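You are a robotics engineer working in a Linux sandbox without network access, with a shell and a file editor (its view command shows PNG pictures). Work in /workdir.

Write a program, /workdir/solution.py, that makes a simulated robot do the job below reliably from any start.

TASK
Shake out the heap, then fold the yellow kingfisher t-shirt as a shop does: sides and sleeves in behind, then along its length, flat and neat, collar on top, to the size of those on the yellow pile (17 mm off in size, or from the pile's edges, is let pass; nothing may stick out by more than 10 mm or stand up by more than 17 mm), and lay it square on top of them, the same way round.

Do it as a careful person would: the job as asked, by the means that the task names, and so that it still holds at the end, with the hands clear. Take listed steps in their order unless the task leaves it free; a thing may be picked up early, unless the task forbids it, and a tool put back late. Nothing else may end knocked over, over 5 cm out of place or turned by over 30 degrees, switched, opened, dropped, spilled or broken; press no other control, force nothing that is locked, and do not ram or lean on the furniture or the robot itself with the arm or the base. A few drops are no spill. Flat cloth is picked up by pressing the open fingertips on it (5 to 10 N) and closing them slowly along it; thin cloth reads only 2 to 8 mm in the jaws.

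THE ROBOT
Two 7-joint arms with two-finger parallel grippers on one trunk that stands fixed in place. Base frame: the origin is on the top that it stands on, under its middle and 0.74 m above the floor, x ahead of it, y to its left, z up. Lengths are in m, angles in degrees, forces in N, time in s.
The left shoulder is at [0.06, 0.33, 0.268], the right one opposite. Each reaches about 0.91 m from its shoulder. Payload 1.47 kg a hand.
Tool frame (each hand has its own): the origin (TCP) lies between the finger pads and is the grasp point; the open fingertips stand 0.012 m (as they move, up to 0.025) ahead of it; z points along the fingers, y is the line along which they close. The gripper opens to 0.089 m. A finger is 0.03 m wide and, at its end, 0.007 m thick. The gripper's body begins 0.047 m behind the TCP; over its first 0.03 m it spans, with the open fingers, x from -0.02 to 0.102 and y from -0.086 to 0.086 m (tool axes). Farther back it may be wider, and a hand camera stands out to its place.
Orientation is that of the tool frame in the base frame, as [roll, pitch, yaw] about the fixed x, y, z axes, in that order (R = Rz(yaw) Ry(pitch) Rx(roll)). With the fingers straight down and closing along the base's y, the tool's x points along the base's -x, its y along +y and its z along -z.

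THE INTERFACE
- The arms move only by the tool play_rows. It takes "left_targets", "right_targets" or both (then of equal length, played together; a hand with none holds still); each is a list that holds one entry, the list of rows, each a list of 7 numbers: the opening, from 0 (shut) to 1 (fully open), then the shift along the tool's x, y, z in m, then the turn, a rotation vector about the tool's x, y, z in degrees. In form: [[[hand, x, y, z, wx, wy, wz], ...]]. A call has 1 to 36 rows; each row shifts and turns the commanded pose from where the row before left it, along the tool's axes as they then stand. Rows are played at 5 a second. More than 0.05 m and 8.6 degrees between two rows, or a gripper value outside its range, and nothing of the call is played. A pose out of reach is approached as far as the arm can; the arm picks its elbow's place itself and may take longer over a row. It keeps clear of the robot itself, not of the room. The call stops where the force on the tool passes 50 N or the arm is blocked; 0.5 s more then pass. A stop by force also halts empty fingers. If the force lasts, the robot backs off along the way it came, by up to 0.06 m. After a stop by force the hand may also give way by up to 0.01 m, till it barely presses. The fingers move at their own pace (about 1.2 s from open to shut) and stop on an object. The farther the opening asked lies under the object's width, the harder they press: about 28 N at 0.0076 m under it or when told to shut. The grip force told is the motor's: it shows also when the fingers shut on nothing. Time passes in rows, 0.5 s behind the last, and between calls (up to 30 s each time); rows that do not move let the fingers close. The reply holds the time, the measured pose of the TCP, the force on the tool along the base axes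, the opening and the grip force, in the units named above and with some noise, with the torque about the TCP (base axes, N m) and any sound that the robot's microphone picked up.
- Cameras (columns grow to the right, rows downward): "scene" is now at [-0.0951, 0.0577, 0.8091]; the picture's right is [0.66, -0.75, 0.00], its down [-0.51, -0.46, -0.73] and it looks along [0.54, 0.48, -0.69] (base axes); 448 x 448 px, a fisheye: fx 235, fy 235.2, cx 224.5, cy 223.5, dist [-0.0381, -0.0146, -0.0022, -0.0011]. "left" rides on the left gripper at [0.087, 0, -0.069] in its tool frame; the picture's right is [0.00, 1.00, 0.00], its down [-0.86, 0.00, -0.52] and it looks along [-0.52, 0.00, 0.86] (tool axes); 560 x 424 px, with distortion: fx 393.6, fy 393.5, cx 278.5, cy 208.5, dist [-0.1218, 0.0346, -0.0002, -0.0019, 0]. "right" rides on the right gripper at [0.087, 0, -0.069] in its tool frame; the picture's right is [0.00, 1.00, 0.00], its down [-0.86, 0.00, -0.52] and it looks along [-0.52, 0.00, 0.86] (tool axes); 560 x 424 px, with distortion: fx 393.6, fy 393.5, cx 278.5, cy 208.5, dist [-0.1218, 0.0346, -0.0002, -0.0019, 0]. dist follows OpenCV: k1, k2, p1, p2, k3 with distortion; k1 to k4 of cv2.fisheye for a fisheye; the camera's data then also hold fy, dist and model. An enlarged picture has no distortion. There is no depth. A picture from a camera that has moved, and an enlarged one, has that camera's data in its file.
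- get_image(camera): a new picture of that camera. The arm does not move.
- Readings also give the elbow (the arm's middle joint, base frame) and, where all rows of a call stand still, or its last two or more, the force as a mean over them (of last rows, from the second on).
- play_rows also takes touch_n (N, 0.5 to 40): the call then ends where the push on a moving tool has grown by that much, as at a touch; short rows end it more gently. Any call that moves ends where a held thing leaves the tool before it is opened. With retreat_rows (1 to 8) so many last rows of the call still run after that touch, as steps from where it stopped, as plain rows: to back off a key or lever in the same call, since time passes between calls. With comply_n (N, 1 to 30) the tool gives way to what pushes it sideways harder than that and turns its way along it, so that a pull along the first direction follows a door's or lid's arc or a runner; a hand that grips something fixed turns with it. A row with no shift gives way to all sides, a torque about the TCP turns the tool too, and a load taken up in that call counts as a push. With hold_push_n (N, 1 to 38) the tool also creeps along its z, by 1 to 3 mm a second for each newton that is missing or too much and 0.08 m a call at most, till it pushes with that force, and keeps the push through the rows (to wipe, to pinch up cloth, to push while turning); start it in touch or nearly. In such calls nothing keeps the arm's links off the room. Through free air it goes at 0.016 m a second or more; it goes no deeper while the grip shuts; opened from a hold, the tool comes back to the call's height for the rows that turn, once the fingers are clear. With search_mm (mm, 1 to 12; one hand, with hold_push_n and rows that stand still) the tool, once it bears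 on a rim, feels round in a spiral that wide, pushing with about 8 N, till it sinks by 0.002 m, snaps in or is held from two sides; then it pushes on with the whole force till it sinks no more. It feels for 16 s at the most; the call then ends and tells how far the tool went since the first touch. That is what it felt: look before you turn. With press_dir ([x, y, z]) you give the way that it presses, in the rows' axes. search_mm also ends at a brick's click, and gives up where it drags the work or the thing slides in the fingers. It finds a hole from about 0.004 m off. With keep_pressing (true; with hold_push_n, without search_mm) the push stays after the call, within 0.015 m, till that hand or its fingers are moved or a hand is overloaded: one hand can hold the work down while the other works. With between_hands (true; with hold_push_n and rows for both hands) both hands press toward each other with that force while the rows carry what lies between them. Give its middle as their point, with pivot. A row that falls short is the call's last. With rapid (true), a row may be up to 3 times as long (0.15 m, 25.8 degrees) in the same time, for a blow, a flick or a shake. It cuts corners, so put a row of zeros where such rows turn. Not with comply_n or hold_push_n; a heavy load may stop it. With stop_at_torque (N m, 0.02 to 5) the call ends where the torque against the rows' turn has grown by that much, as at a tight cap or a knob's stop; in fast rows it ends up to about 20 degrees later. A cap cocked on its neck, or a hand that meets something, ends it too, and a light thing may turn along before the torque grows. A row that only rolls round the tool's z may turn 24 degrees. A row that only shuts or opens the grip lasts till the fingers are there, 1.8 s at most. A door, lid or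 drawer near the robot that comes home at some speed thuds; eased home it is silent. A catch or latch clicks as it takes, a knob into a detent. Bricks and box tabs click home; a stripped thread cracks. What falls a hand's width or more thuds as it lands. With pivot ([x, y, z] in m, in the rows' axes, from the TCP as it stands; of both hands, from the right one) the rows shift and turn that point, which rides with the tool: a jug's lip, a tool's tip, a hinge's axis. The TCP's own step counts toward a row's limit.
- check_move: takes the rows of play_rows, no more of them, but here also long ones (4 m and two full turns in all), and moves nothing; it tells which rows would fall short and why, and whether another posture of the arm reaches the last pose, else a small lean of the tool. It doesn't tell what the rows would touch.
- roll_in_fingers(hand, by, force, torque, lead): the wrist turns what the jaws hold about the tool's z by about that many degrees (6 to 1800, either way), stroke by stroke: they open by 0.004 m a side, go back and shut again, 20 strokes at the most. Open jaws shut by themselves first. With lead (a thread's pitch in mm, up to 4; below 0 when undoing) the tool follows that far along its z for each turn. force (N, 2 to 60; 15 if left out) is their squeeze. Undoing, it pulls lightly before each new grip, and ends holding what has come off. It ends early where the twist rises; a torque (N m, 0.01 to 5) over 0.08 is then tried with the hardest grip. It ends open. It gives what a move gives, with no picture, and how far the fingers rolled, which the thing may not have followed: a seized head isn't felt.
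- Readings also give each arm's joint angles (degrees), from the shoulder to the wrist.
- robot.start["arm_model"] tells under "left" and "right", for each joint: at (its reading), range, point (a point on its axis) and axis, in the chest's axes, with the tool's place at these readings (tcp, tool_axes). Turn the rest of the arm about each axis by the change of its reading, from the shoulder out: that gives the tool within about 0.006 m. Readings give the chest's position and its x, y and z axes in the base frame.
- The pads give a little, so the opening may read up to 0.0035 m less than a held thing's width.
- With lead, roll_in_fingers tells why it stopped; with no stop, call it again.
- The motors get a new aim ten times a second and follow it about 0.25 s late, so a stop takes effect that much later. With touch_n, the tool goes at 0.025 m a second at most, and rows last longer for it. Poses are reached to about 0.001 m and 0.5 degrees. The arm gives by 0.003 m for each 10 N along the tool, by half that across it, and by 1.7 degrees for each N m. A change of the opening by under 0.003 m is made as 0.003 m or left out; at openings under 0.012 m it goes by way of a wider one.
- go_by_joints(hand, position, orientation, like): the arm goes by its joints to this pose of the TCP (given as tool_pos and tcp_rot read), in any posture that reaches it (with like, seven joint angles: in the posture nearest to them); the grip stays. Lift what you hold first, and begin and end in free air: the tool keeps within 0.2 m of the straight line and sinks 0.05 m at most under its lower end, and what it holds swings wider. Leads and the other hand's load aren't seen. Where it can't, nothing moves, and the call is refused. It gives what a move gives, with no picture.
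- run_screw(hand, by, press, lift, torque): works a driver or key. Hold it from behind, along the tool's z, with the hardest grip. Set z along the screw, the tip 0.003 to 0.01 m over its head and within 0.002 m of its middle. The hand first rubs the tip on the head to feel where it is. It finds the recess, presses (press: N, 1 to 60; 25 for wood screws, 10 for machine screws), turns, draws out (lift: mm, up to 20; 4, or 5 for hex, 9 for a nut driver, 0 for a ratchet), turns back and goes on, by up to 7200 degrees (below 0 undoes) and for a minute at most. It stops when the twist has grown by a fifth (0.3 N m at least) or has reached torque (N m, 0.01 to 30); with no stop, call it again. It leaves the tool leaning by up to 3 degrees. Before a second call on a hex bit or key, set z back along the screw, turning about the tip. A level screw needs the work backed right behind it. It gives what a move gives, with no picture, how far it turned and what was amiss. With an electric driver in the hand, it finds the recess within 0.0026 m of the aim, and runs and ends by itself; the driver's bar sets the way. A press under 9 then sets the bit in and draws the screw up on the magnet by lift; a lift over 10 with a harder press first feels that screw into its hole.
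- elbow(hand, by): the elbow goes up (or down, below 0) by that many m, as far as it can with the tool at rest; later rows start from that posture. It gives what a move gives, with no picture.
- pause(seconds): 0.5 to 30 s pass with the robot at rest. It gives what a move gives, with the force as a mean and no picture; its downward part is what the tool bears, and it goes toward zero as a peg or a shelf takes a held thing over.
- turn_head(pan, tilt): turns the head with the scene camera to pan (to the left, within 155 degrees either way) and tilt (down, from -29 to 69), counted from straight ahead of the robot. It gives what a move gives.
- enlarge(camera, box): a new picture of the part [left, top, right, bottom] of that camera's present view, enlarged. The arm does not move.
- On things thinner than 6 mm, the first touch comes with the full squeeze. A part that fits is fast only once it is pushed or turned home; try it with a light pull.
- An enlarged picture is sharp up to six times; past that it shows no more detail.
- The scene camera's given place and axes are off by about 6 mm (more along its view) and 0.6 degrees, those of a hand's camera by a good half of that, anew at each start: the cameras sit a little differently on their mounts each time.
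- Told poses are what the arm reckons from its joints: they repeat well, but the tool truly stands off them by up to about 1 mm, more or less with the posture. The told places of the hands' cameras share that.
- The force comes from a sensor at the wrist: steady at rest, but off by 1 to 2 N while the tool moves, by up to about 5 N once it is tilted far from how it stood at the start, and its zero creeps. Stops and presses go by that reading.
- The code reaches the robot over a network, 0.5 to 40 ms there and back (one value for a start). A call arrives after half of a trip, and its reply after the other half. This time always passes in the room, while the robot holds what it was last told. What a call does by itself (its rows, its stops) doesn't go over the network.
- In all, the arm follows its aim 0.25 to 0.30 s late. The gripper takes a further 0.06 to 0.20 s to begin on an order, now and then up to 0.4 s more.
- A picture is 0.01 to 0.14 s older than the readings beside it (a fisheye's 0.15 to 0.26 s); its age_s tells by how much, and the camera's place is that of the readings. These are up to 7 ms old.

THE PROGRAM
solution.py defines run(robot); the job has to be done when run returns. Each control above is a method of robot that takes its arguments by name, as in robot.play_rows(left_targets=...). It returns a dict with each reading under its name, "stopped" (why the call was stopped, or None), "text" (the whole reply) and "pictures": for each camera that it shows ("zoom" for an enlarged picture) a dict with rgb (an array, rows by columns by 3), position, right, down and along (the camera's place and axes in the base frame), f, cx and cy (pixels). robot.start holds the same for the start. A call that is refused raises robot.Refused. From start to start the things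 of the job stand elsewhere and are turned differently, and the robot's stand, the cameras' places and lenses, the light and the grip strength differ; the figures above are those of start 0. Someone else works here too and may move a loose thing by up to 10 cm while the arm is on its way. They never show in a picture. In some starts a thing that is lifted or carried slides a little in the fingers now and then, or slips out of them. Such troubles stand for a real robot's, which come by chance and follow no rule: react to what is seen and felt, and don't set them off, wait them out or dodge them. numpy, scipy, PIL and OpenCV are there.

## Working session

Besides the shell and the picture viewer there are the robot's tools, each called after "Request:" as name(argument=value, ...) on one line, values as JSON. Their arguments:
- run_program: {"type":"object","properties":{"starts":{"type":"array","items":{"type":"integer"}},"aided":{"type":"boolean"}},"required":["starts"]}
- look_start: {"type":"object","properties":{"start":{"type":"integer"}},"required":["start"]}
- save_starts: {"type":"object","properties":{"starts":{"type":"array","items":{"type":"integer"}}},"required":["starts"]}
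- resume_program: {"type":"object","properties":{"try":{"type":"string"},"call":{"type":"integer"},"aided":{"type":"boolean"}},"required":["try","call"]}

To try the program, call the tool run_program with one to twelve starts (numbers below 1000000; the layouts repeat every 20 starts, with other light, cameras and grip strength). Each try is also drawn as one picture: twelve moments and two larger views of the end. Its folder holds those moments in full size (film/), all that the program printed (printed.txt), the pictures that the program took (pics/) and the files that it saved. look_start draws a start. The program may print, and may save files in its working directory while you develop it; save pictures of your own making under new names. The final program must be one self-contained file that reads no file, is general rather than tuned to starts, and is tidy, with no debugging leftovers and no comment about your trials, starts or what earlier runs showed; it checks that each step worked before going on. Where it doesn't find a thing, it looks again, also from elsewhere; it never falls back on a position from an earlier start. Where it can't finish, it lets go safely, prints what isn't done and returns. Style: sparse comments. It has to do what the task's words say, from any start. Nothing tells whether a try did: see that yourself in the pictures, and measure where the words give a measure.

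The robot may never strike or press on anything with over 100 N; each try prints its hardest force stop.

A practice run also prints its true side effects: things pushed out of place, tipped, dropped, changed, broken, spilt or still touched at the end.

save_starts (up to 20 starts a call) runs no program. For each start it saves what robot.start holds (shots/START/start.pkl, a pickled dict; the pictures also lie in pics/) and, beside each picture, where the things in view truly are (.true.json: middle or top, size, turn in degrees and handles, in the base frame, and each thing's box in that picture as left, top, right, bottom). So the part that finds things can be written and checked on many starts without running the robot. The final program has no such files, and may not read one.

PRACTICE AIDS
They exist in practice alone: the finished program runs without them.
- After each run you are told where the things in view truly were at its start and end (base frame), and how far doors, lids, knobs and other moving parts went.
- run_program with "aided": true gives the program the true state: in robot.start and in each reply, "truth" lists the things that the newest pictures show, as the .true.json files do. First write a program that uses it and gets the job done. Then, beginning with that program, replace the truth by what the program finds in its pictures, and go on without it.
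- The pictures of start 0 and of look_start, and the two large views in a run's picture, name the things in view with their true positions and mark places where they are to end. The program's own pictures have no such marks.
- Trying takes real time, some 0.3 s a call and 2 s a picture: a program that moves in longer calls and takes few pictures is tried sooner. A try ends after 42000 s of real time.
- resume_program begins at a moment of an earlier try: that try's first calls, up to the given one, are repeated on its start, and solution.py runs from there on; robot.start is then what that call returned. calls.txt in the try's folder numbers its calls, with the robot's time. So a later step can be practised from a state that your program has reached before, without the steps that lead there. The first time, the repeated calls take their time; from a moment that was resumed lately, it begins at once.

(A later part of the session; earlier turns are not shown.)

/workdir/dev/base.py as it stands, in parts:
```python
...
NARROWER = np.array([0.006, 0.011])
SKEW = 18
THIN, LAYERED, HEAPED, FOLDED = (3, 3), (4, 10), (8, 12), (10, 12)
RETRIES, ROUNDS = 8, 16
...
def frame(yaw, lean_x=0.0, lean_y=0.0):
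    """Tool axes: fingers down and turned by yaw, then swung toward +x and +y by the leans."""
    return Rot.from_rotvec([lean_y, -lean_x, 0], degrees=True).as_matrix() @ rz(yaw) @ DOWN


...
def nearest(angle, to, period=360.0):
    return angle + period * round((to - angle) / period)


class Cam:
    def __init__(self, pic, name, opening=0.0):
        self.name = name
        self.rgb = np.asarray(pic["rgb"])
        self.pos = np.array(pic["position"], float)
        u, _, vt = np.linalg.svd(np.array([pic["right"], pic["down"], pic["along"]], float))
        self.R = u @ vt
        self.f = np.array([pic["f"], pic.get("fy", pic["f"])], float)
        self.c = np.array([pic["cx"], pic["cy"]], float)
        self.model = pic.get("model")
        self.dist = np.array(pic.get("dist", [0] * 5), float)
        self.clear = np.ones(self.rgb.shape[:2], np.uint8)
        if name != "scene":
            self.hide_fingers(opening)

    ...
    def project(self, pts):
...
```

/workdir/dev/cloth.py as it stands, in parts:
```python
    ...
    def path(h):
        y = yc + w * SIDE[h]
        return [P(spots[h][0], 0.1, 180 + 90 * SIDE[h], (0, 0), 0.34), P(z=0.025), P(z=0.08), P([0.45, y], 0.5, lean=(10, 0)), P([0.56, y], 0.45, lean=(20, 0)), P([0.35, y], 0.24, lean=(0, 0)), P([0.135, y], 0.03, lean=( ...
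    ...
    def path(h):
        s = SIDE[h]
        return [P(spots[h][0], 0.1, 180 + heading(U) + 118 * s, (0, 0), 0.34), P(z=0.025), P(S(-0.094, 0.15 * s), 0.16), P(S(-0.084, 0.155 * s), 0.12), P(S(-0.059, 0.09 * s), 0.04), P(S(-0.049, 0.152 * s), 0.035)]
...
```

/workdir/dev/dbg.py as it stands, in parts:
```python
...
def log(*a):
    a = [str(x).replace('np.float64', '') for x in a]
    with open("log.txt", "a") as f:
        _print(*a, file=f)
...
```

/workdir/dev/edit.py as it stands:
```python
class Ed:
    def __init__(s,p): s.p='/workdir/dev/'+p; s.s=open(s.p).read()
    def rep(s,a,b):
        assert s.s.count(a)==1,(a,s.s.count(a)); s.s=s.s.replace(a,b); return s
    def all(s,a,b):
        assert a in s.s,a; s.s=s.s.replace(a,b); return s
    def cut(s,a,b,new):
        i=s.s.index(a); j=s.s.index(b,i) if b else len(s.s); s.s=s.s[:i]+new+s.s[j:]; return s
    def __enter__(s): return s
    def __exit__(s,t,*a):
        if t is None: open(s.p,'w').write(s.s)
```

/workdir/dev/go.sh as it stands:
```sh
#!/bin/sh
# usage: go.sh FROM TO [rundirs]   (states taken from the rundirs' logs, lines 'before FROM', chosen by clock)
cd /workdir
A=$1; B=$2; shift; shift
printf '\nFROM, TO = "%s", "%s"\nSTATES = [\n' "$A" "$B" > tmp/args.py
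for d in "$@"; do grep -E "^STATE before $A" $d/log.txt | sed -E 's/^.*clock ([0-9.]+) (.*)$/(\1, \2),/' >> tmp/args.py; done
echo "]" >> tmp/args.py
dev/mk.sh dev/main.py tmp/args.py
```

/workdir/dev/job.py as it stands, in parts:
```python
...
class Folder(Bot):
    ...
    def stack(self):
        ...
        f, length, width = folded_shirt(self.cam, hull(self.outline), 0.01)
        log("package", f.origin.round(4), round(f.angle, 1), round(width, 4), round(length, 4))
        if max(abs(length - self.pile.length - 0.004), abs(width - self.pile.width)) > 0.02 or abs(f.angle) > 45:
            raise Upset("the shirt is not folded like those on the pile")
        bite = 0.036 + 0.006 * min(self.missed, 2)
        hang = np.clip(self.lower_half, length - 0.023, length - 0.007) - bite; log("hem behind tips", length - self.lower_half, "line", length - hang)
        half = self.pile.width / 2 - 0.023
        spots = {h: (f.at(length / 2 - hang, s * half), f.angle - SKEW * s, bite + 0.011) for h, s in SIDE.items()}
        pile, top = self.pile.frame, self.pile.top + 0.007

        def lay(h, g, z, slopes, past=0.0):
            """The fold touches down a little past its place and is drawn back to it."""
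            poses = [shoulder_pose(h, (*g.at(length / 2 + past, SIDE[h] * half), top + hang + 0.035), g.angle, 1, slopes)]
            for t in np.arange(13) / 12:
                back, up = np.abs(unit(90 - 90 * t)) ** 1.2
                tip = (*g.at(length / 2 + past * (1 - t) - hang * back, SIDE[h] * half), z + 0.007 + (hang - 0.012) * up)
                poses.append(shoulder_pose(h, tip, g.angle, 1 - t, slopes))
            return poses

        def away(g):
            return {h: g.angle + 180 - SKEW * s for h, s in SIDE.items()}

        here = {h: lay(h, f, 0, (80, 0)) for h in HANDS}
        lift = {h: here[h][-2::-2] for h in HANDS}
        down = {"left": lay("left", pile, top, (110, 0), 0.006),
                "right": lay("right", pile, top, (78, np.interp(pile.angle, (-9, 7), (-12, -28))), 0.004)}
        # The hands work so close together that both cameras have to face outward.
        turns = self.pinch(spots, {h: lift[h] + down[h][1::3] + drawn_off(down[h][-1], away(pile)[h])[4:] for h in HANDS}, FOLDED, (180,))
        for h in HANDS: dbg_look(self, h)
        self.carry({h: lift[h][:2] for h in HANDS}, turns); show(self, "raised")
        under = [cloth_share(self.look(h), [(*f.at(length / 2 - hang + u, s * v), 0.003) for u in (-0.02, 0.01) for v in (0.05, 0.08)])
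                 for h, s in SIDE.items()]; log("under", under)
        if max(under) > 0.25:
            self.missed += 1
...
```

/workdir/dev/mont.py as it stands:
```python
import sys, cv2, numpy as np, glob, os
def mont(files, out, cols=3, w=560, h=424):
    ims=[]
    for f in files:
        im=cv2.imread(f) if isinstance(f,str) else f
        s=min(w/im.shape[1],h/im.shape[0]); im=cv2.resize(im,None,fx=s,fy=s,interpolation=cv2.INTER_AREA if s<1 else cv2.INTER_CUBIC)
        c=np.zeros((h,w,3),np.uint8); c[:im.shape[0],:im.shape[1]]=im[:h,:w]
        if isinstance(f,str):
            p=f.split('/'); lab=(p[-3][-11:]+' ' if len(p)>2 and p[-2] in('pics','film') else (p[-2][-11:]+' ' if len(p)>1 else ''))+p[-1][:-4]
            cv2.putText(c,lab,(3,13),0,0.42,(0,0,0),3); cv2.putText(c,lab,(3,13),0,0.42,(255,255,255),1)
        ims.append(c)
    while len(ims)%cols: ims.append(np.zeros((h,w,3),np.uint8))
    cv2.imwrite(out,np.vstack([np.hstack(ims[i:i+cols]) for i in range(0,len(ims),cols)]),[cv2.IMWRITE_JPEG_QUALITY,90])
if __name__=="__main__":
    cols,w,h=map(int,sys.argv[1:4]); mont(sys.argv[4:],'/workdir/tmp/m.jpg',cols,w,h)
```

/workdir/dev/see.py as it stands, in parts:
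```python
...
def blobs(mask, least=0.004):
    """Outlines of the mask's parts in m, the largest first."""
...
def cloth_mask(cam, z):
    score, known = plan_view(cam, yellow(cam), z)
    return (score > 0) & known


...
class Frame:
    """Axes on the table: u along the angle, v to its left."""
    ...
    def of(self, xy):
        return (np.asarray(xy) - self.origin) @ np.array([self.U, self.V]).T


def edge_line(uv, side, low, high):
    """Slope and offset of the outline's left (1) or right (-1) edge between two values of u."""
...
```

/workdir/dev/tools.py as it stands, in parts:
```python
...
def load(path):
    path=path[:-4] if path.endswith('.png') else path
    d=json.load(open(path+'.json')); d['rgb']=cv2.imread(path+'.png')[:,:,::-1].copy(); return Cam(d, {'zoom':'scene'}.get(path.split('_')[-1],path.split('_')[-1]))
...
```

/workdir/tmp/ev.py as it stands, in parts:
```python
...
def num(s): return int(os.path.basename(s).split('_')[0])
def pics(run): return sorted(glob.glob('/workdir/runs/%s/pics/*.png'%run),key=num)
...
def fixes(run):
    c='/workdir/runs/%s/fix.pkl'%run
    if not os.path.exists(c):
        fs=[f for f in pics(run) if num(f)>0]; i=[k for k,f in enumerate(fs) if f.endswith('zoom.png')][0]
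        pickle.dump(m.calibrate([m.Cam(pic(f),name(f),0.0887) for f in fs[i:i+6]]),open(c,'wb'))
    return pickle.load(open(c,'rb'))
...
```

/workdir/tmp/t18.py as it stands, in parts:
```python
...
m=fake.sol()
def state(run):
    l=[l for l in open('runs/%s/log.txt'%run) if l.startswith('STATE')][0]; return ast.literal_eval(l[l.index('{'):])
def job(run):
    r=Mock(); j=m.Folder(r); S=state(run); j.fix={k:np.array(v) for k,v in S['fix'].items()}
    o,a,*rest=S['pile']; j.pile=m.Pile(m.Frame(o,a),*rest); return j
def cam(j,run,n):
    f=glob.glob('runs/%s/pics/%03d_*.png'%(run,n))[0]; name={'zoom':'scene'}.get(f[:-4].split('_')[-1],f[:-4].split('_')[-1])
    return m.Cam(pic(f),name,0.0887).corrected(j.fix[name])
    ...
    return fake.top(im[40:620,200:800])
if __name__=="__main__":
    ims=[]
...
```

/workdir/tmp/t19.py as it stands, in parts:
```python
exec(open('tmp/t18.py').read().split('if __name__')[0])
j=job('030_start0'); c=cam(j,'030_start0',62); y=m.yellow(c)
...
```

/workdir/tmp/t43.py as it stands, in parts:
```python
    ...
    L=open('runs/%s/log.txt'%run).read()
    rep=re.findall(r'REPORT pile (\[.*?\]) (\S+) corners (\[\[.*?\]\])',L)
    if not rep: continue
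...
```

```bash
cd /workdir; python3 tmp/ev.py runs/048_* | cut -c1-150; sed -n 95,150p runs/048_start637/log.txt | grep -vE "^(chest|head|STATE)" | cut -c1-220
```

```text
048_start622 pic 285 u -116  120 v  -93   96 W 189 L 236 [173, 182, 187, 187, 180] 
048_start625 pic 256 u -116  119 v  -93   98 W 192 L 235 [171, 177, 186, 189, 184] 
048_start626 pic 245 u -121  109 v  -97   91 W 188 L 230 [178, 183, 184, 181, 174] 
048_start628 pic 239 u -111  114 v  -96   89 W 185 L 225 [170, 176, 181, 184, 178] 
048_start632 pic 263 u -116  121 v  -88  110 W 197 L 237 [173, 181, 190, 194, 191] 
048_start634 pic 245 u -124  115 v  -95   96 W 191 L 239 [176, 182, 188, 188, 181] 
048_start637 pic 274 u -116  115 v  -94  102 W 196 L 231 [179, 183, 188, 191, 189] 
048_start639 pic 241 u -111  115 v  -96   96 W 192 L 226 [175, 179, 187, 191, 185] 
    r [0.3653, -0.2405, 0.1521] [150.0, -0.0, -0.0] F [0.0, 0.4, 0.1] op 0.014 0.1 elb -0.0069 
    T [[0.093, -0.167, 0.017], [0.107, 0.134, 0.011], [0.404, 0.126, 0.001], [0.413, -0.272, 0.005]] neck [0.517, -0.042, 0.002] open 0.96 top 0.019
wood scene 0.1
## survey t=170.0 real=1337 
    l [0.3999, 0.4706, 0.3003] [180.0, 0.0, 0.0] F [-0.4, -0.1, -0.4] op 0.0136 0.1 elb 0.004 
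    r [0.4007, -0.4697, 0.3001] [180.0, -0.0, -0.0] F [0.0, 0.4, 0.1] op 0.014 0.1 elb 0.006 
    T [[0.093, -0.167, 0.017], [0.107, 0.134, 0.011], [0.404, 0.126, 0.001], [0.413, -0.272, 0.005]] neck [0.517, -0.042, 0.002] open 0.96 top 0.019
side -1 [ 0.0872 -0.0105] -5.1 0.3154 0.4405 line [ 0.1095 -0.0992] [ 0.4484 -0.1267]
clearance 0.5448076673838202
droop 0.0
past base 15.34989146542537
   cuff [ 0.3441 -0.238 ] hem [ 0.0261 -0.1427]
   rooms [0.023 0.051 0.06 ] links 0.117
   rooms [0.027 0.051 0.055] links 0.107
   rooms [0.027 0.051 0.055] links 0.11
   rooms [0.027 0.05  0.055] links 0.112
   rooms [0.023 0.04  0.029] links 0.069
stage room 0.023 {'left': ([0.0, 23.0, 75.0, 121.0, -27.0, 56.0, 101.0], (0.0)), 'right': ([10.0, -18.0, 0.0, 149.0, -0.0, 49.0, 45.0], (0.0))}
STOPPED clock: 178.9
left_tool_pos: [0.1047, -0.1708, 0.0504]
left_tcp_rot: [-176.9, 0.0, 10.3]
left_ft_force: [0.2, -0.1, -0.2]
left_wrist_torque: [0.01, 0.01, 0.02]
left_opening: 0.03
left_grasp_force: 0.0
left_joint angles: [35.2, 37.0, 53.8, 115.4, -38.3, 51.0, 121.2]
left_elbow: [0.1999, 0.1791, 0.4831]
right_tool_pos: [0.3986, -0.2696, 0.0491]
right_tcp_rot: [-177.1, 0.1, -35.1]
right_ft_force: [0.3, 0.7, 0.6]
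right_wrist_torque: [-0.09, 0.04, -0.01]
right_opening: 0.03
right_grasp_force: 0.0
right_joint angles: [10.2, -3.3, -0.7, 156.4, 4.9, 25.1, 40.3]
right_elbow: [0.095, -0.324, 0.564]
left joints allow a turn about the tool's z of: [90.0, -70.0]
right joints allow a turn about the tool's z of: [0.0, -210.0]
stops so far: 1
stopped in row 3 (left hand): the arm was blocked (arm near the other arm); the commanded pose is now the measured one
UPSET in right a move ended early (stopped in row 3 (left hand): the arm was blocked (arm near the other arm); the commanded pose is now the measured one)
## upset t=178.9 real=1347 stop=stopped in row 3 (left hand): the arm was blocked (arm near the other arm); the commanded pose is now the measured one
    l [0.1047, -0.1708, 0.0504] [190.0, -1.0, 3.0] F [0.2, -0.1, -0.2] op 0.03 0.0 elb 0.1999 [35.2, 37.0, 53.8, 115.4, -38.3, 51.0, 121.2]
    r [0.3986, -0.2696, 0.0491] [145.0, 2.0, 2.0] F [0.3, 0.7, 0.6] op 0.03 0.0 elb 0.095 [10.2, -3.3, -0.7, 156.4, 4.9, 25.1, 40.3]
    T [[0.093, -0.167, 0.017], [0.107, 0.134, 0.011], [0.404, 0.126, 0.001], [0.413, -0.272, 0.005]] neck [0.517, -0.042, 0.002] open 0.96 top 0.019
wood scene 0.103
## survey t=187.2 real=1356 
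    l [0.3996, 0.4701, 0.2995] [180.0, -0.0, 0.0] F [0.2, 0.1, -0.2] op 0.0332 0.1 elb 0.004 
    r [0.3999, -0.4699, 0.2999] [180.0, 0.0, 0.0] F [0.0, 0.6, -0.1] op 0.0328 0.2 elb 0.0041 
    T [[0.093, -0.167, 0.017], [0.107, 0.134, 0.011], [0.404, 0.126, 0.001], [0.413, -0.272, 0.005]] neck [0.517, -0.042, 0.002] open 0.96 top 0.019
wood scene 0.101
## survey t=187.2 real=1358 
```

View /workdir/tmp/m.jpg

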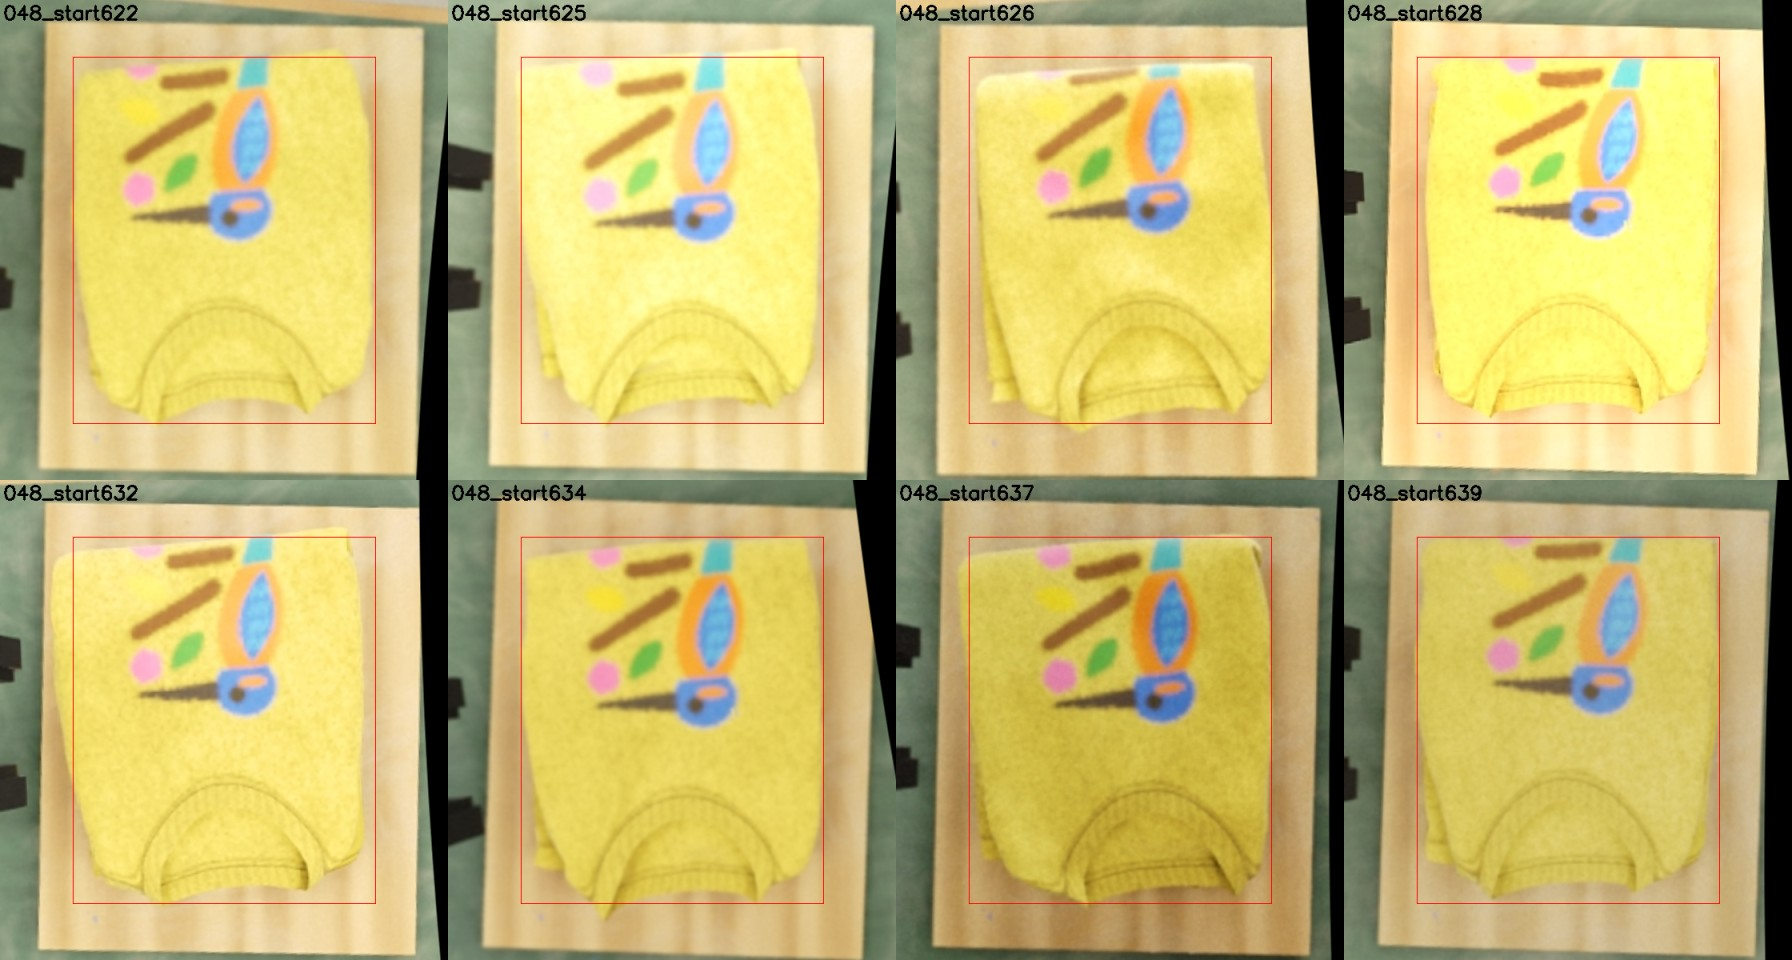

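```bash
cd /workdir && sed -n 1,30p tmp/t18.py | cut -c1-200; cat > tmp/t61.py <<'E'
exec(open('tmp/t18.py').read().split('if __name__')[0])
import re,os,json,math
ims=[]
def slopes(f,o):
    uv=f.of(o)
    l,r=(m.edge_line(uv,s,-0.06,0.085) for s in (1,-1)); fo=m.edge_line(uv[:,::-1],1,-0.07,0.07)
    tl=uv[uv[:,1]>0]; tr=uv[uv[:,1]<0]; tl=tl[tl[:,0].argmin()]; tr=tr[tr[:,0].argmin()]
    _,(a,b),an=cv2.minAreaRect(uv.astype(np.float32))
    return 'L %5.1f R %5.1f fold %5.1f tips %5.1f rect %5.1f | v %4.0f %4.0f u %4.0f %4.0f neck v %3.0f'%(*np.degrees([l[0],r[0],-fo[0],-(tl[0]-tr[0])/(tl[1]-tr[1])]),m.nearest(an,0,90),*(1e3*np.r_[r[1],l[1],uv[:,0].min(),fo[1],(tl[1]+tr[1])/2]))
def view(c,f,z):
    u,v=np.meshgrid(np.arange(0.15,-0.15,-0.001),np.arange(0.14,-0.14,-0.001),indexing='ij')
    pts=np.dstack([f.origin+u[...,None]*f.U+v[...,None]*f.V,np.full(u.shape,z)])
    im=np.ascontiguousarray(cv2.remap(c.rgb,c.project(pts).astype(np.float32),None,cv2.INTER_LINEAR)[:,:,::-1])
    cv2.rectangle(im,(140-95,150-115),(140+94,150+114),(0,0,255),1); return im
A,B=[],[]
for run in sys.argv[1:]:
    run=run.replace('runs/','')
    L=open('runs/%s/log.txt'%run).read()
    rep=re.findall(r'REPORT pile (\[.*?\]) (\S+) corners',L)
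    if not rep: continue
    j=job(run); c0=eval(rep[-1][0]); f=m.Frame(c0[:2],float(rep[-1][1])-90)
    pk=re.findall(r'package \[(.*?)\] (\S+) (\S+) (\S+)',L)[-1]; g=m.Frame([float(x) for x in pk[0].split()],float(pk[1]))
    pl=re.findall(r'pile \[(.*?)\] (\S+) \[',L)[-1]
    fs=sorted(glob.glob('runs/%s/pics/*t.png'%run),key=lambda s:int(os.path.basename(s).split('_')[0]))
    J=lambda s: json.load(open(s[:-3]+'json'))
    tops=[s for s in fs if J(s)['along'][2]<-0.97 and J(s)['position'][2]>0.45]
    onpile=[s for s in tops if abs(J(s)['position'][1]-c0[1])<0.03]; ontab=[s for s in tops if np.linalg.norm(J(s)['position'][:2]-g.origin)<0.03]
    print(run,'package',pk[1],'pile est',pl[1],'true',f.angle)
    for s,fr,z,out in ((ontab[-1],g,0.012,A),(onpile[-1],f,0.068,B)):
        c=cam(j,run,int(os.path.basename(s).split('_')[0]))
        o=[o for o in m.blobs(m.cloth_mask(c,z),0.01) if np.linalg.norm(o.mean(0)-fr.origin)<0.1][0]
        print('    ',slopes(fr,o)); out.append(view(c,fr,z))
n=len(A)
mont.mont(A[:4]+B[:4]+A[4:]+B[4:],'tmp/m.jpg',4,280,300)
E
python3 tmp/t61.py runs/048_*
```

```text
import sys,ast; sys.path.insert(0,'/workdir/dev')
from mock import *
import mont
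m=fake.sol()
def state(run):
    l=[l for l in open('runs/%s/log.txt'%run) if l.startswith('STATE')][0]; return ast.literal_eval(l[l.index('{'):])
def job(run):
    r=Mock(); j=m.Folder(r); S=state(run); j.fix={k:np.array(v) for k,v in S['fix'].items()}
    o,a,*rest=S['pile']; j.pile=m.Pile(m.Frame(o,a),*rest); return j
def cam(j,run,n):
    f=glob.glob('runs/%s/pics/%03d_*.png'%(run,n))[0]; name={'zoom':'scene'}.get(f[:-4].split('_')[-1],f[:-4].split('_')[-1])
    return m.Cam(pic(f),name,0.0887).corrected(j.fix[name])
def draw(c,o,z,pts=()):
    rgb,_=m.plan_view(c,c.rgb,z); im=np.ascontiguousarray(rgb[:,:,::-1].astype(np.uint8))
    for p in o: i,k=((p-m.CORNER)/m.CELL).round().astype(int); im[i,k]=(255,0,0)
    for n,p in enumerate(pts): i,k=((p-m.CORNER)/m.CELL).round().astype(int); cv2.circle(im,(int(k),int(i)),5,[(0,0,255),(255,0,255)][n%2],-1)
    return fake.top(im[40:620,200:800])
if __name__=="__main__":
    ims=[]
    for run,ns in (('030_start0',(26,62,83)),('030_start5',(26,61,88,114,134,153)),('030_start1',(157,238,273))):
        j=job(run)
        for n in ns:
            c=cam(j,run,n); o=m.blobs(j.loose_cloth(c,0.005))[0]; ims.append(draw(c,o,0.005,[p for p,a in m.far_ends(o)]))
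    f,l,w=m.folded_shirt(m.hull(o)); print(f.origin,f.angle,l,w)
    mont.mont(ims,'tmp/m.jpg',6,320,310)
048_start622 package -7.4 pile est neck true 5.0
     L  -0.1 R   1.2 fold   1.6 tips   1.2 rect  -0.7 | v  -88   87 u -113  110 neck v   3
     L   1.9 R   0.8 fold   5.6 tips   4.8 rect   4.8 | v  -92   93 u -116  113 neck v  -7
048_start625 package 2.2 pile est neck true 5.0
     L   0.5 R  -2.6 fold  -0.1 tips   0.6 rect   0.6 | v  -91   88 u -114  110 neck v  -5
     L   6.7 R   0.1 fold   3.6 tips   5.5 rect   5.5 | v  -91   92 u -116  115 neck v -12
048_start626 package -4.4 pile est neck true -4.0
     L  -0.4 R   1.6 fold   0.5 tips   2.3 rect   0.8 | v  -91   89 u -113  104 neck v   6
     L   2.3 R   4.8 fold   0.1 tips  21.4 rect   3.0 | v  -94   88 u -121  101 neck v  12
048_start628 package -8.6 pile est neck true -3.0
     L  -0.4 R  -0.7 fold   1.9 tips   2.0 rect   0.3 | v  -92   92 u -114  109 neck v   4
     L   0.4 R  -2.1 fold   0.3 tips   1.2 rect   0.4 | v  -93   88 u -111  114 neck v   4
048_start632 package -9.6 pile est neck true -2.0
     L   3.0 R  -3.3 fold  -0.6 tips  -2.6 rect  -0.8 | v  -91   94 u -116  107 neck v  -4
     L   6.6 R  -0.1 fold   7.0 tips   6.6 rect   5.6 | v  -86  102 u -116  112 neck v  -3
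048_start634 package -2.8 pile est neck true -9.0
     L   0.4 R   0.3 fold   0.5 tips   5.2 rect   0.6 | v  -89   88 u -123  109 neck v   5
     L   3.6 R   1.1 fold   3.7 tips   6.0 rect   3.0 | v  -94   91 u -124  110 neck v  -4
048_start637 package -4.9 pile est neck true 1.0
     L  -0.2 R   0.4 fold   1.9 tips   2.2 rect   0.6 | v  -94   93 u -116  108 neck v -17
     L   4.8 R  -0.8 fold   3.7 tips   3.9 rect   3.9 | v  -93   94 u -116  111 neck v -28
048_start639 package -1.5 pile est neck true 1.0
     L   0.1 R  -1.1 fold   0.7 tips   0.8 rect   0.8 | v  -90   91 u -113  111 neck v   9
     L   2.7 R  -3.5 fold   0.4 tips   2.3 rect   0.2 | v  -91   93 u -111  114 neck v   0
```

View /workdir/tmp/m.jpg

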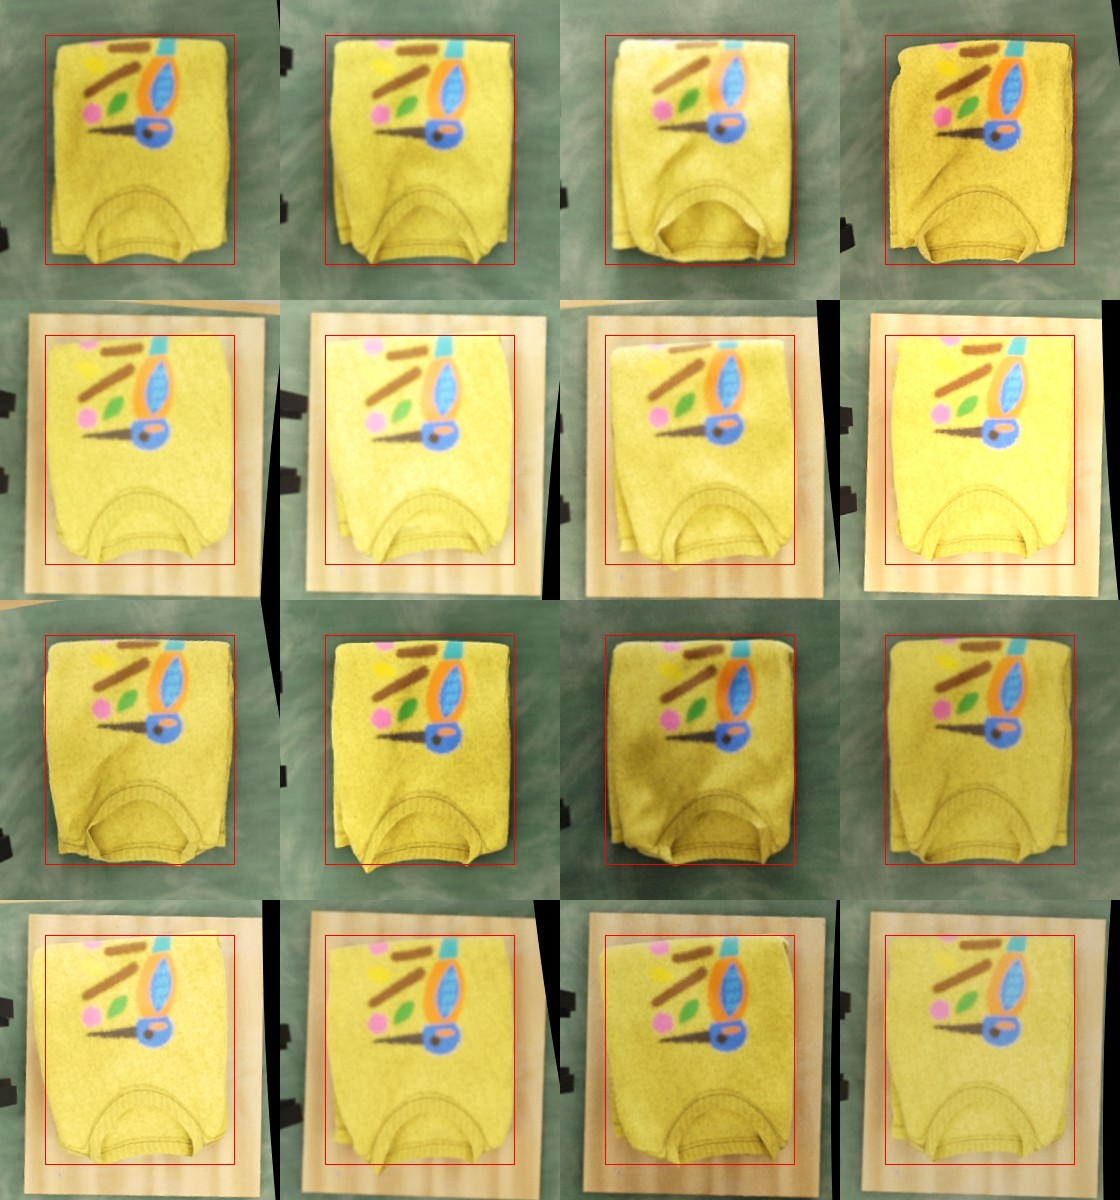

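```bash
cd /workdir && python3 - <<'E'
import sys; sys.path.insert(0,'dev')
from edit import Ed
with Ed('job.py') as e:
    e.rep('''        pile, top = self.pile.frame, self.pile.top + 0.007
''','''        # The hanging shirt slews a little to the left.
        pile, top = Frame(self.pile.frame.origin, self.pile.frame.angle - SLEW), self.pile.top + 0.007
''')
    e.rep("(-9, 7), (-12, -28))", "(-12, 7), (-8, -28))")
with Ed('base.py') as e:
    e.rep("SKEW = 18\n", "SKEW, SLEW = 18, 2.5\n")
E
dev/go.sh spread views; python3 tmp/t56.py "[(0.36,(10,12))]"; cp dev/job.py tmp/job_049.py; python3 dev/strip.py; wc solution.py; cat dev/final.py; grep -n "#" solution.py
```

```text
(10, 12) 0.360 -0.013 -8 pile  -4 room   1  | l tw -50 shut J4 161 J6   6 J5   -7; least j6   1 at  7/44(k7) | r tw   0 shut J4 161 J6  12 J5  -36; least joints  14 at 36/44(k7)
(10, 12) 0.360 -0.013 -8 pile  14 room   4  | l tw -25 shut J4 160 J6   7 J5  -25; least j6   4 at  7/45(k7) | r tw   0 shut J4 161 J6  12 J5  -36; least j6  16 at  8/45(k7)
(10, 12) 0.360 -0.013 -8 pile  -9 room   0  | l tw -50 shut J4 161 J6   6 J5   -7; least j6   1 at  7/44(k7) | r tw   0 shut J4 161 J6  12 J5  -36; least joints   0 at 37/44(k7)
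(10, 12) 0.360  0.017  5 pile  -4 room   9  | l tw -25 shut J4 162 J6  11 J5  -37; least j6  15 at  7/42(k7) | r tw   0 shut J4 158 J6   9 J5  -32; least j6   9 at  8/42(k7)
(10, 12) 0.360  0.017  5 pile  14 room   9  | l tw -25 shut J4 162 J6  11 J5  -37; least wall  13 at 37/44(k7) | r tw   0 shut J4 158 J6   9 J5  -32; least j6   9 at  8/44(k7)
(10, 12) 0.360  0.017  5 pile  -9 room  -0  | l tw -25 shut J4 162 J6  11 J5  -37; least j6  15 at  7/43(k7) | r tw   0 shut J4 158 J6   9 J5  -32; least joints  -0 at 36/43(k7)
(10, 12) 0.350 -0.066 -4 pile  -4 room   0  | l tw -50 shut J4 153 J6  10 J5    5; least miss   2 at  9/45(k7) | r tw   0 shut J4 172 J6   6 J5  -21; least j6   0 at  7/45(k7)
(10, 12) 0.350 -0.066 -4 pile  14 room   0  | l tw -25 shut J4 152 J6  11 J5  -19; least j6  16 at  7/46(k7) | r tw   0 shut J4 172 J6   6 J5  -21; least j6   0 at  7/46(k7)
(10, 12) 0.350 -0.066 -4 pile  -9 room  -1  | l tw -25 shut J4 152 J6  11 J5  -19; least j6  16 at  7/45(k7) | r tw   0 shut J4 172 J6   6 J5  -21; least joints  -1 at 38/45(k7)
1226 lines; longest 148
 1225  8254 61183 solution.py


def run(robot):
    folder = Folder(robot)
    try:
        folder.tune_cameras()
        folder.find_pile()
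        folder.fold_and_stack()
        folder.smooth()
        faults = folder.faults()
    except (Upset, robot.Refused) as why:
        folder.let_go()
        faults = [f"the shirt is {'not smoothed' if folder.stacked else 'not folded onto the pile'}: {why}"]
    for fault in faults:
        print("Not done:", fault)
458:    # Balls that stand for the shoulder's side lobe, the upper arm, the forearm, the hand and its camera.
830:        # Cloth wedges under the tips as they meet, a tilted finger digs in, and near its base an arm hardly gives.
963:        # The left cuff needs room for a finger between itself and the board.
1034:        # The folds spread when they are pressed flat, most where the sleeves lie.
1048:            # The sleeve is curled under: it goes over as it lies, held by its rolled edge.
1101:        # The shirt swings toward the hand with the deeper bite; that hand has to stop short by as much.
1124:        # The hanging shirt slews a little to the left.
1143:        # The hands work so close together that both cameras have to face outward.
```

```bash
cd /workdir && cp solution.py tmp/final_049.py
```

```text
(no output)
```

Request:
run_program(starts=[720,721,723,724,727,734])

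```text
start 720: the program ran to its end; ended at 362 s after 180 calls; force stops 0; side effects: none; picture: runs/049_start720/film.png
truly, at the start (base frame, m): yellow kingfisher t-shirt middle [0.281, 0.093, 0.032], its own corners (two of the hem, then the upper outer ends) [[0.285, 0.014, 0.001], [0.276, 0.086, 0.001], [0.379, 0.142, 0.001], [0.204, 0.038, 0.001]], the middle of its top edge [0.303, 0.177, 0.005], 21% lying open; folded yellow t-shirt middle [0.368, 0.393, 0.043], turned 86.0 degrees; folded yellow t-shirt middle [0.358, 0.394, 0.022], turned 84.0 degrees; shirt ware board middle [0.363, 0.389, 0.006], turned 85.0 degrees
truly, at the end (base frame, m): yellow kingfisher t-shirt middle [0.382, 0.393, 0.064], its own corners (two of the hem, then the upper outer ends) [[0.304, 0.397, 0.061], [0.285, 0.439, 0.062], [0.41, 0.366, 0.06], [0.383, 0.45, 0.072]], the middle of its top edge [0.261, 0.414, 0.055], 28% lying open; folded yellow t-shirt middle [0.368, 0.393, 0.043], turned 86.0 degrees; folded yellow t-shirt middle [0.358, 0.394, 0.022], turned 84.0 degrees; shirt ware board middle [0.363, 0.389, 0.006], turned 85.0 degrees

start 721: the program ran to its end; ended at 404 s after 197 calls; force stops 0; side effects: none; picture: runs/049_start721/film.png
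truly, at the start (base frame, m): yellow kingfisher t-shirt middle [0.299, 0.087, 0.032], its own corners (two of the hem, then the upper outer ends) [[0.295, 0.166, 0.001], [0.304, 0.094, 0.001], [0.201, 0.038, 0.001], [0.376, 0.142, 0.001]], the middle of its top edge [0.277, 0.003, 0.005], 20% lying open; folded yellow t-shirt middle [0.341, 0.427, 0.043], turned 96.0 degrees; folded yellow t-shirt middle [0.329, 0.418, 0.022], turned 94.0 degrees; shirt ware board middle [0.337, 0.422, 0.006], turned 95.0 degrees
truly, at the end (base frame, m): yellow kingfisher t-shirt middle [0.353, 0.424, 0.064], its own corners (two of the hem, then the upper outer ends) [[0.268, 0.418, 0.063], [0.246, 0.451, 0.064], [0.377, 0.402, 0.062], [0.34, 0.471, 0.07]], the middle of its top edge [0.23, 0.426, 0.055], 27% lying open; folded yellow t-shirt middle [0.341, 0.427, 0.043], turned 96.0 degrees; folded yellow t-shirt middle [0.329, 0.418, 0.022], turned 94.0 degrees; shirt ware board middle [0.337, 0.422, 0.006], turned 95.0 degrees

start 723: the program ran to its end; ended at 356 s after 181 calls; force stops 0; side effects: none; picture: runs/049_start723/film.png
truly, at the start (base frame, m): yellow kingfisher t-shirt middle [0.281, 0.093, 0.032], its own corners (two of the hem, then the upper outer ends) [[0.285, 0.014, 0.001], [0.276, 0.086, 0.001], [0.379, 0.142, 0.001], [0.204, 0.038, 0.001]], the middle of its top edge [0.303, 0.177, 0.005], 21% lying open; folded yellow t-shirt middle [0.34, 0.417, 0.043], turned 104.0 degrees; folded yellow t-shirt middle [0.33, 0.405, 0.022], turned 102.0 degrees; shirt ware board middle [0.336, 0.411, 0.006], turned 103.0 degrees
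truly, at the end (base frame, m): yellow kingfisher t-shirt middle [0.353, 0.412, 0.065], its own corners (two of the hem, then the upper outer ends) [[0.273, 0.381, 0.062], [0.257, 0.415, 0.057], [0.387, 0.375, 0.062], [0.4, 0.363, 0.068]], the middle of its top edge [0.229, 0.4, 0.055], 28% lying open; folded yellow t-shirt middle [0.34, 0.417, 0.043], turned 104.0 degrees; folded yellow t-shirt middle [0.33, 0.405, 0.022], turned 102.0 degrees; shirt ware board middle [0.336, 0.411, 0.006], turned 103.0 degrees

start 724: the program ran to its end; ended at 398 s after 196 calls; force stops 0; side effects: none; picture: runs/049_start724/film.png
truly, at the start (base frame, m): yellow kingfisher t-shirt middle [0.299, 0.087, 0.032], its own corners (two of the hem, then the upper outer ends) [[0.295, 0.166, 0.001], [0.304, 0.094, 0.001], [0.201, 0.038, 0.001], [0.376, 0.142, 0.001]], the middle of its top edge [0.277, 0.003, 0.005], 20% lying open; folded yellow t-shirt middle [0.339, 0.399, 0.043], turned 84.0 degrees; folded yellow t-shirt middle [0.329, 0.401, 0.022], turned 82.0 degrees; shirt ware board middle [0.334, 0.395, 0.006], turned 83.0 degrees
truly, at the end (base frame, m): yellow kingfisher t-shirt middle [0.359, 0.401, 0.065], its own corners (two of the hem, then the upper outer ends) [[0.27, 0.403, 0.059], [0.257, 0.44, 0.058], [0.382, 0.358, 0.063], [0.362, 0.452, 0.076]], the middle of its top edge [0.24, 0.407, 0.057], 27% lying open; folded yellow t-shirt middle [0.339, 0.399, 0.043], turned 84.0 degrees; folded yellow t-shirt middle [0.329, 0.401, 0.022], turned 82.0 degrees; shirt ware board middle [0.334, 0.395, 0.006], turned 83.0 degrees

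start 727: the program ran to its end; ended at 406 s after 198 calls; force stops 0; side effects: none; picture: runs/049_start727/film.png
truly, at the start (base frame, m): yellow kingfisher t-shirt middle [0.299, 0.087, 0.032], its own corners (two of the hem, then the upper outer ends) [[0.295, 0.166, 0.001], [0.304, 0.094, 0.001], [0.201, 0.038, 0.001], [0.376, 0.142, 0.001]], the middle of its top edge [0.277, 0.003, 0.005], 20% lying open; folded yellow t-shirt middle [0.362, 0.412, 0.043], turned 90.0 degrees; folded yellow t-shirt middle [0.352, 0.409, 0.022], turned 88.0 degrees; shirt ware board middle [0.357, 0.407, 0.006], turned 89.0 degrees
truly, at the end (base frame, m): yellow kingfisher t-shirt middle [0.379, 0.412, 0.064], its own corners (two of the hem, then the upper outer ends) [[0.288, 0.404, 0.059], [0.277, 0.437, 0.063], [0.392, 0.368, 0.063], [0.38, 0.453, 0.07]], the middle of its top edge [0.253, 0.416, 0.055], 27% lying open; folded yellow t-shirt middle [0.362, 0.412, 0.043], turned 90.0 degrees; folded yellow t-shirt middle [0.352, 0.409, 0.022], turned 88.0 degrees; shirt ware board middle [0.357, 0.407, 0.006], turned 89.0 degrees

start 734: the program ran to its end; ended at 362 s after 180 calls; force stops 0; side effects: none; picture: runs/049_start734/film.png
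truly, at the start (base frame, m): yellow kingfisher t-shirt middle [0.281, 0.093, 0.032], its own corners (two of the hem, then the upper outer ends) [[0.285, 0.014, 0.001], [0.276, 0.086, 0.001], [0.379, 0.142, 0.001], [0.204, 0.038, 0.001]], the middle of its top edge [0.303, 0.177, 0.005], 21% lying open; folded yellow t-shirt middle [0.337, 0.412, 0.043], turned 81.0 degrees; folded yellow t-shirt middle [0.327, 0.415, 0.022], turned 78.0 degrees; shirt ware board middle [0.331, 0.408, 0.006], turned 79.0 degrees
truly, at the end (base frame, m): yellow kingfisher t-shirt middle [0.347, 0.407, 0.064], its own corners (two of the hem, then the upper outer ends) [[0.261, 0.414, 0.06], [0.251, 0.463, 0.062], [0.337, 0.354, 0.063], [0.36, 0.473, 0.07]], the middle of its top edge [0.227, 0.432, 0.055], 28% lying open; folded yellow t-shirt middle [0.337, 0.412, 0.043], turned 81.0 degrees; folded yellow t-shirt middle [0.327, 0.415, 0.022], turned 78.0 degrees; shirt ware board middle [0.331, 0.408, 0.006], turned 79.0 degrees
```

```bash
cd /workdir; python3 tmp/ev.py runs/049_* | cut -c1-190
```

```text
049_start720 pic 209 u -117  114 v  -98   97 W 195 L 230 [182, 182, 188, 189, 187] 
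049_start721 pic 228 u -116  111 v -104   96 W 200 L 227 [175, 187, 195, 195, 186] 
049_start723 pic 210 u -122  108 v -102   89 W 191 L 230 [170, 174, 181, 188, 172] 
049_start724 pic 226 u -114  115 v  -92   99 W 191 L 229 [185, 185, 187, 189, 185] 
049_start727 pic 228 u -115  114 v  -98  100 W 198 L 229 [174, 182, 194, 197, 190] 
049_start734 pic 211 u -118  111 v  -96   88 W 184 L 230 [173, 178, 181, 180, 177] 
```

View /workdir/tmp/m.jpg

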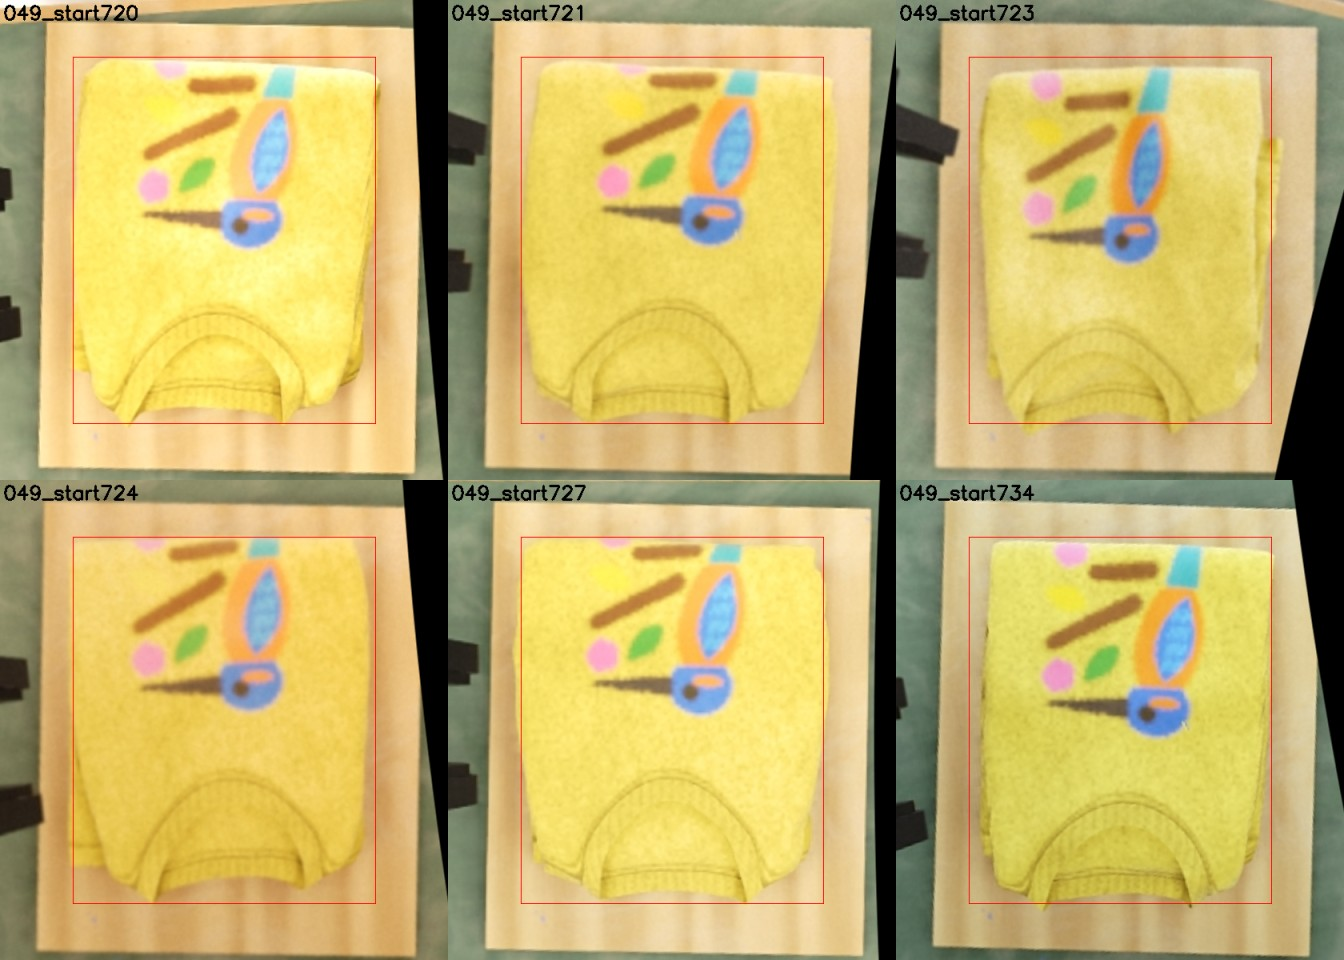

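```bash
cd /workdir && cat > tmp/t62.py <<'E'
import sys; sys.path.insert(0,'/workdir/tmp')
from ev import *
run=sys.argv[1].replace('runs/','')
ims=[]
for f in pics(run):
    if f.endswith('zoom.png') and num(f)>int(sys.argv[2]):
        im=cv2.imread(f); im=cv2.resize(im,(400,400)); cv2.putText(im,str(num(f)),(4,24),0,0.8,(0,0,255),2); ims.append(im)
mont.mont(ims[:20],'/workdir/tmp/m.jpg',5,340,340)
E
python3 tmp/t62.py 049_start723 20
```

```text
(no output)
```

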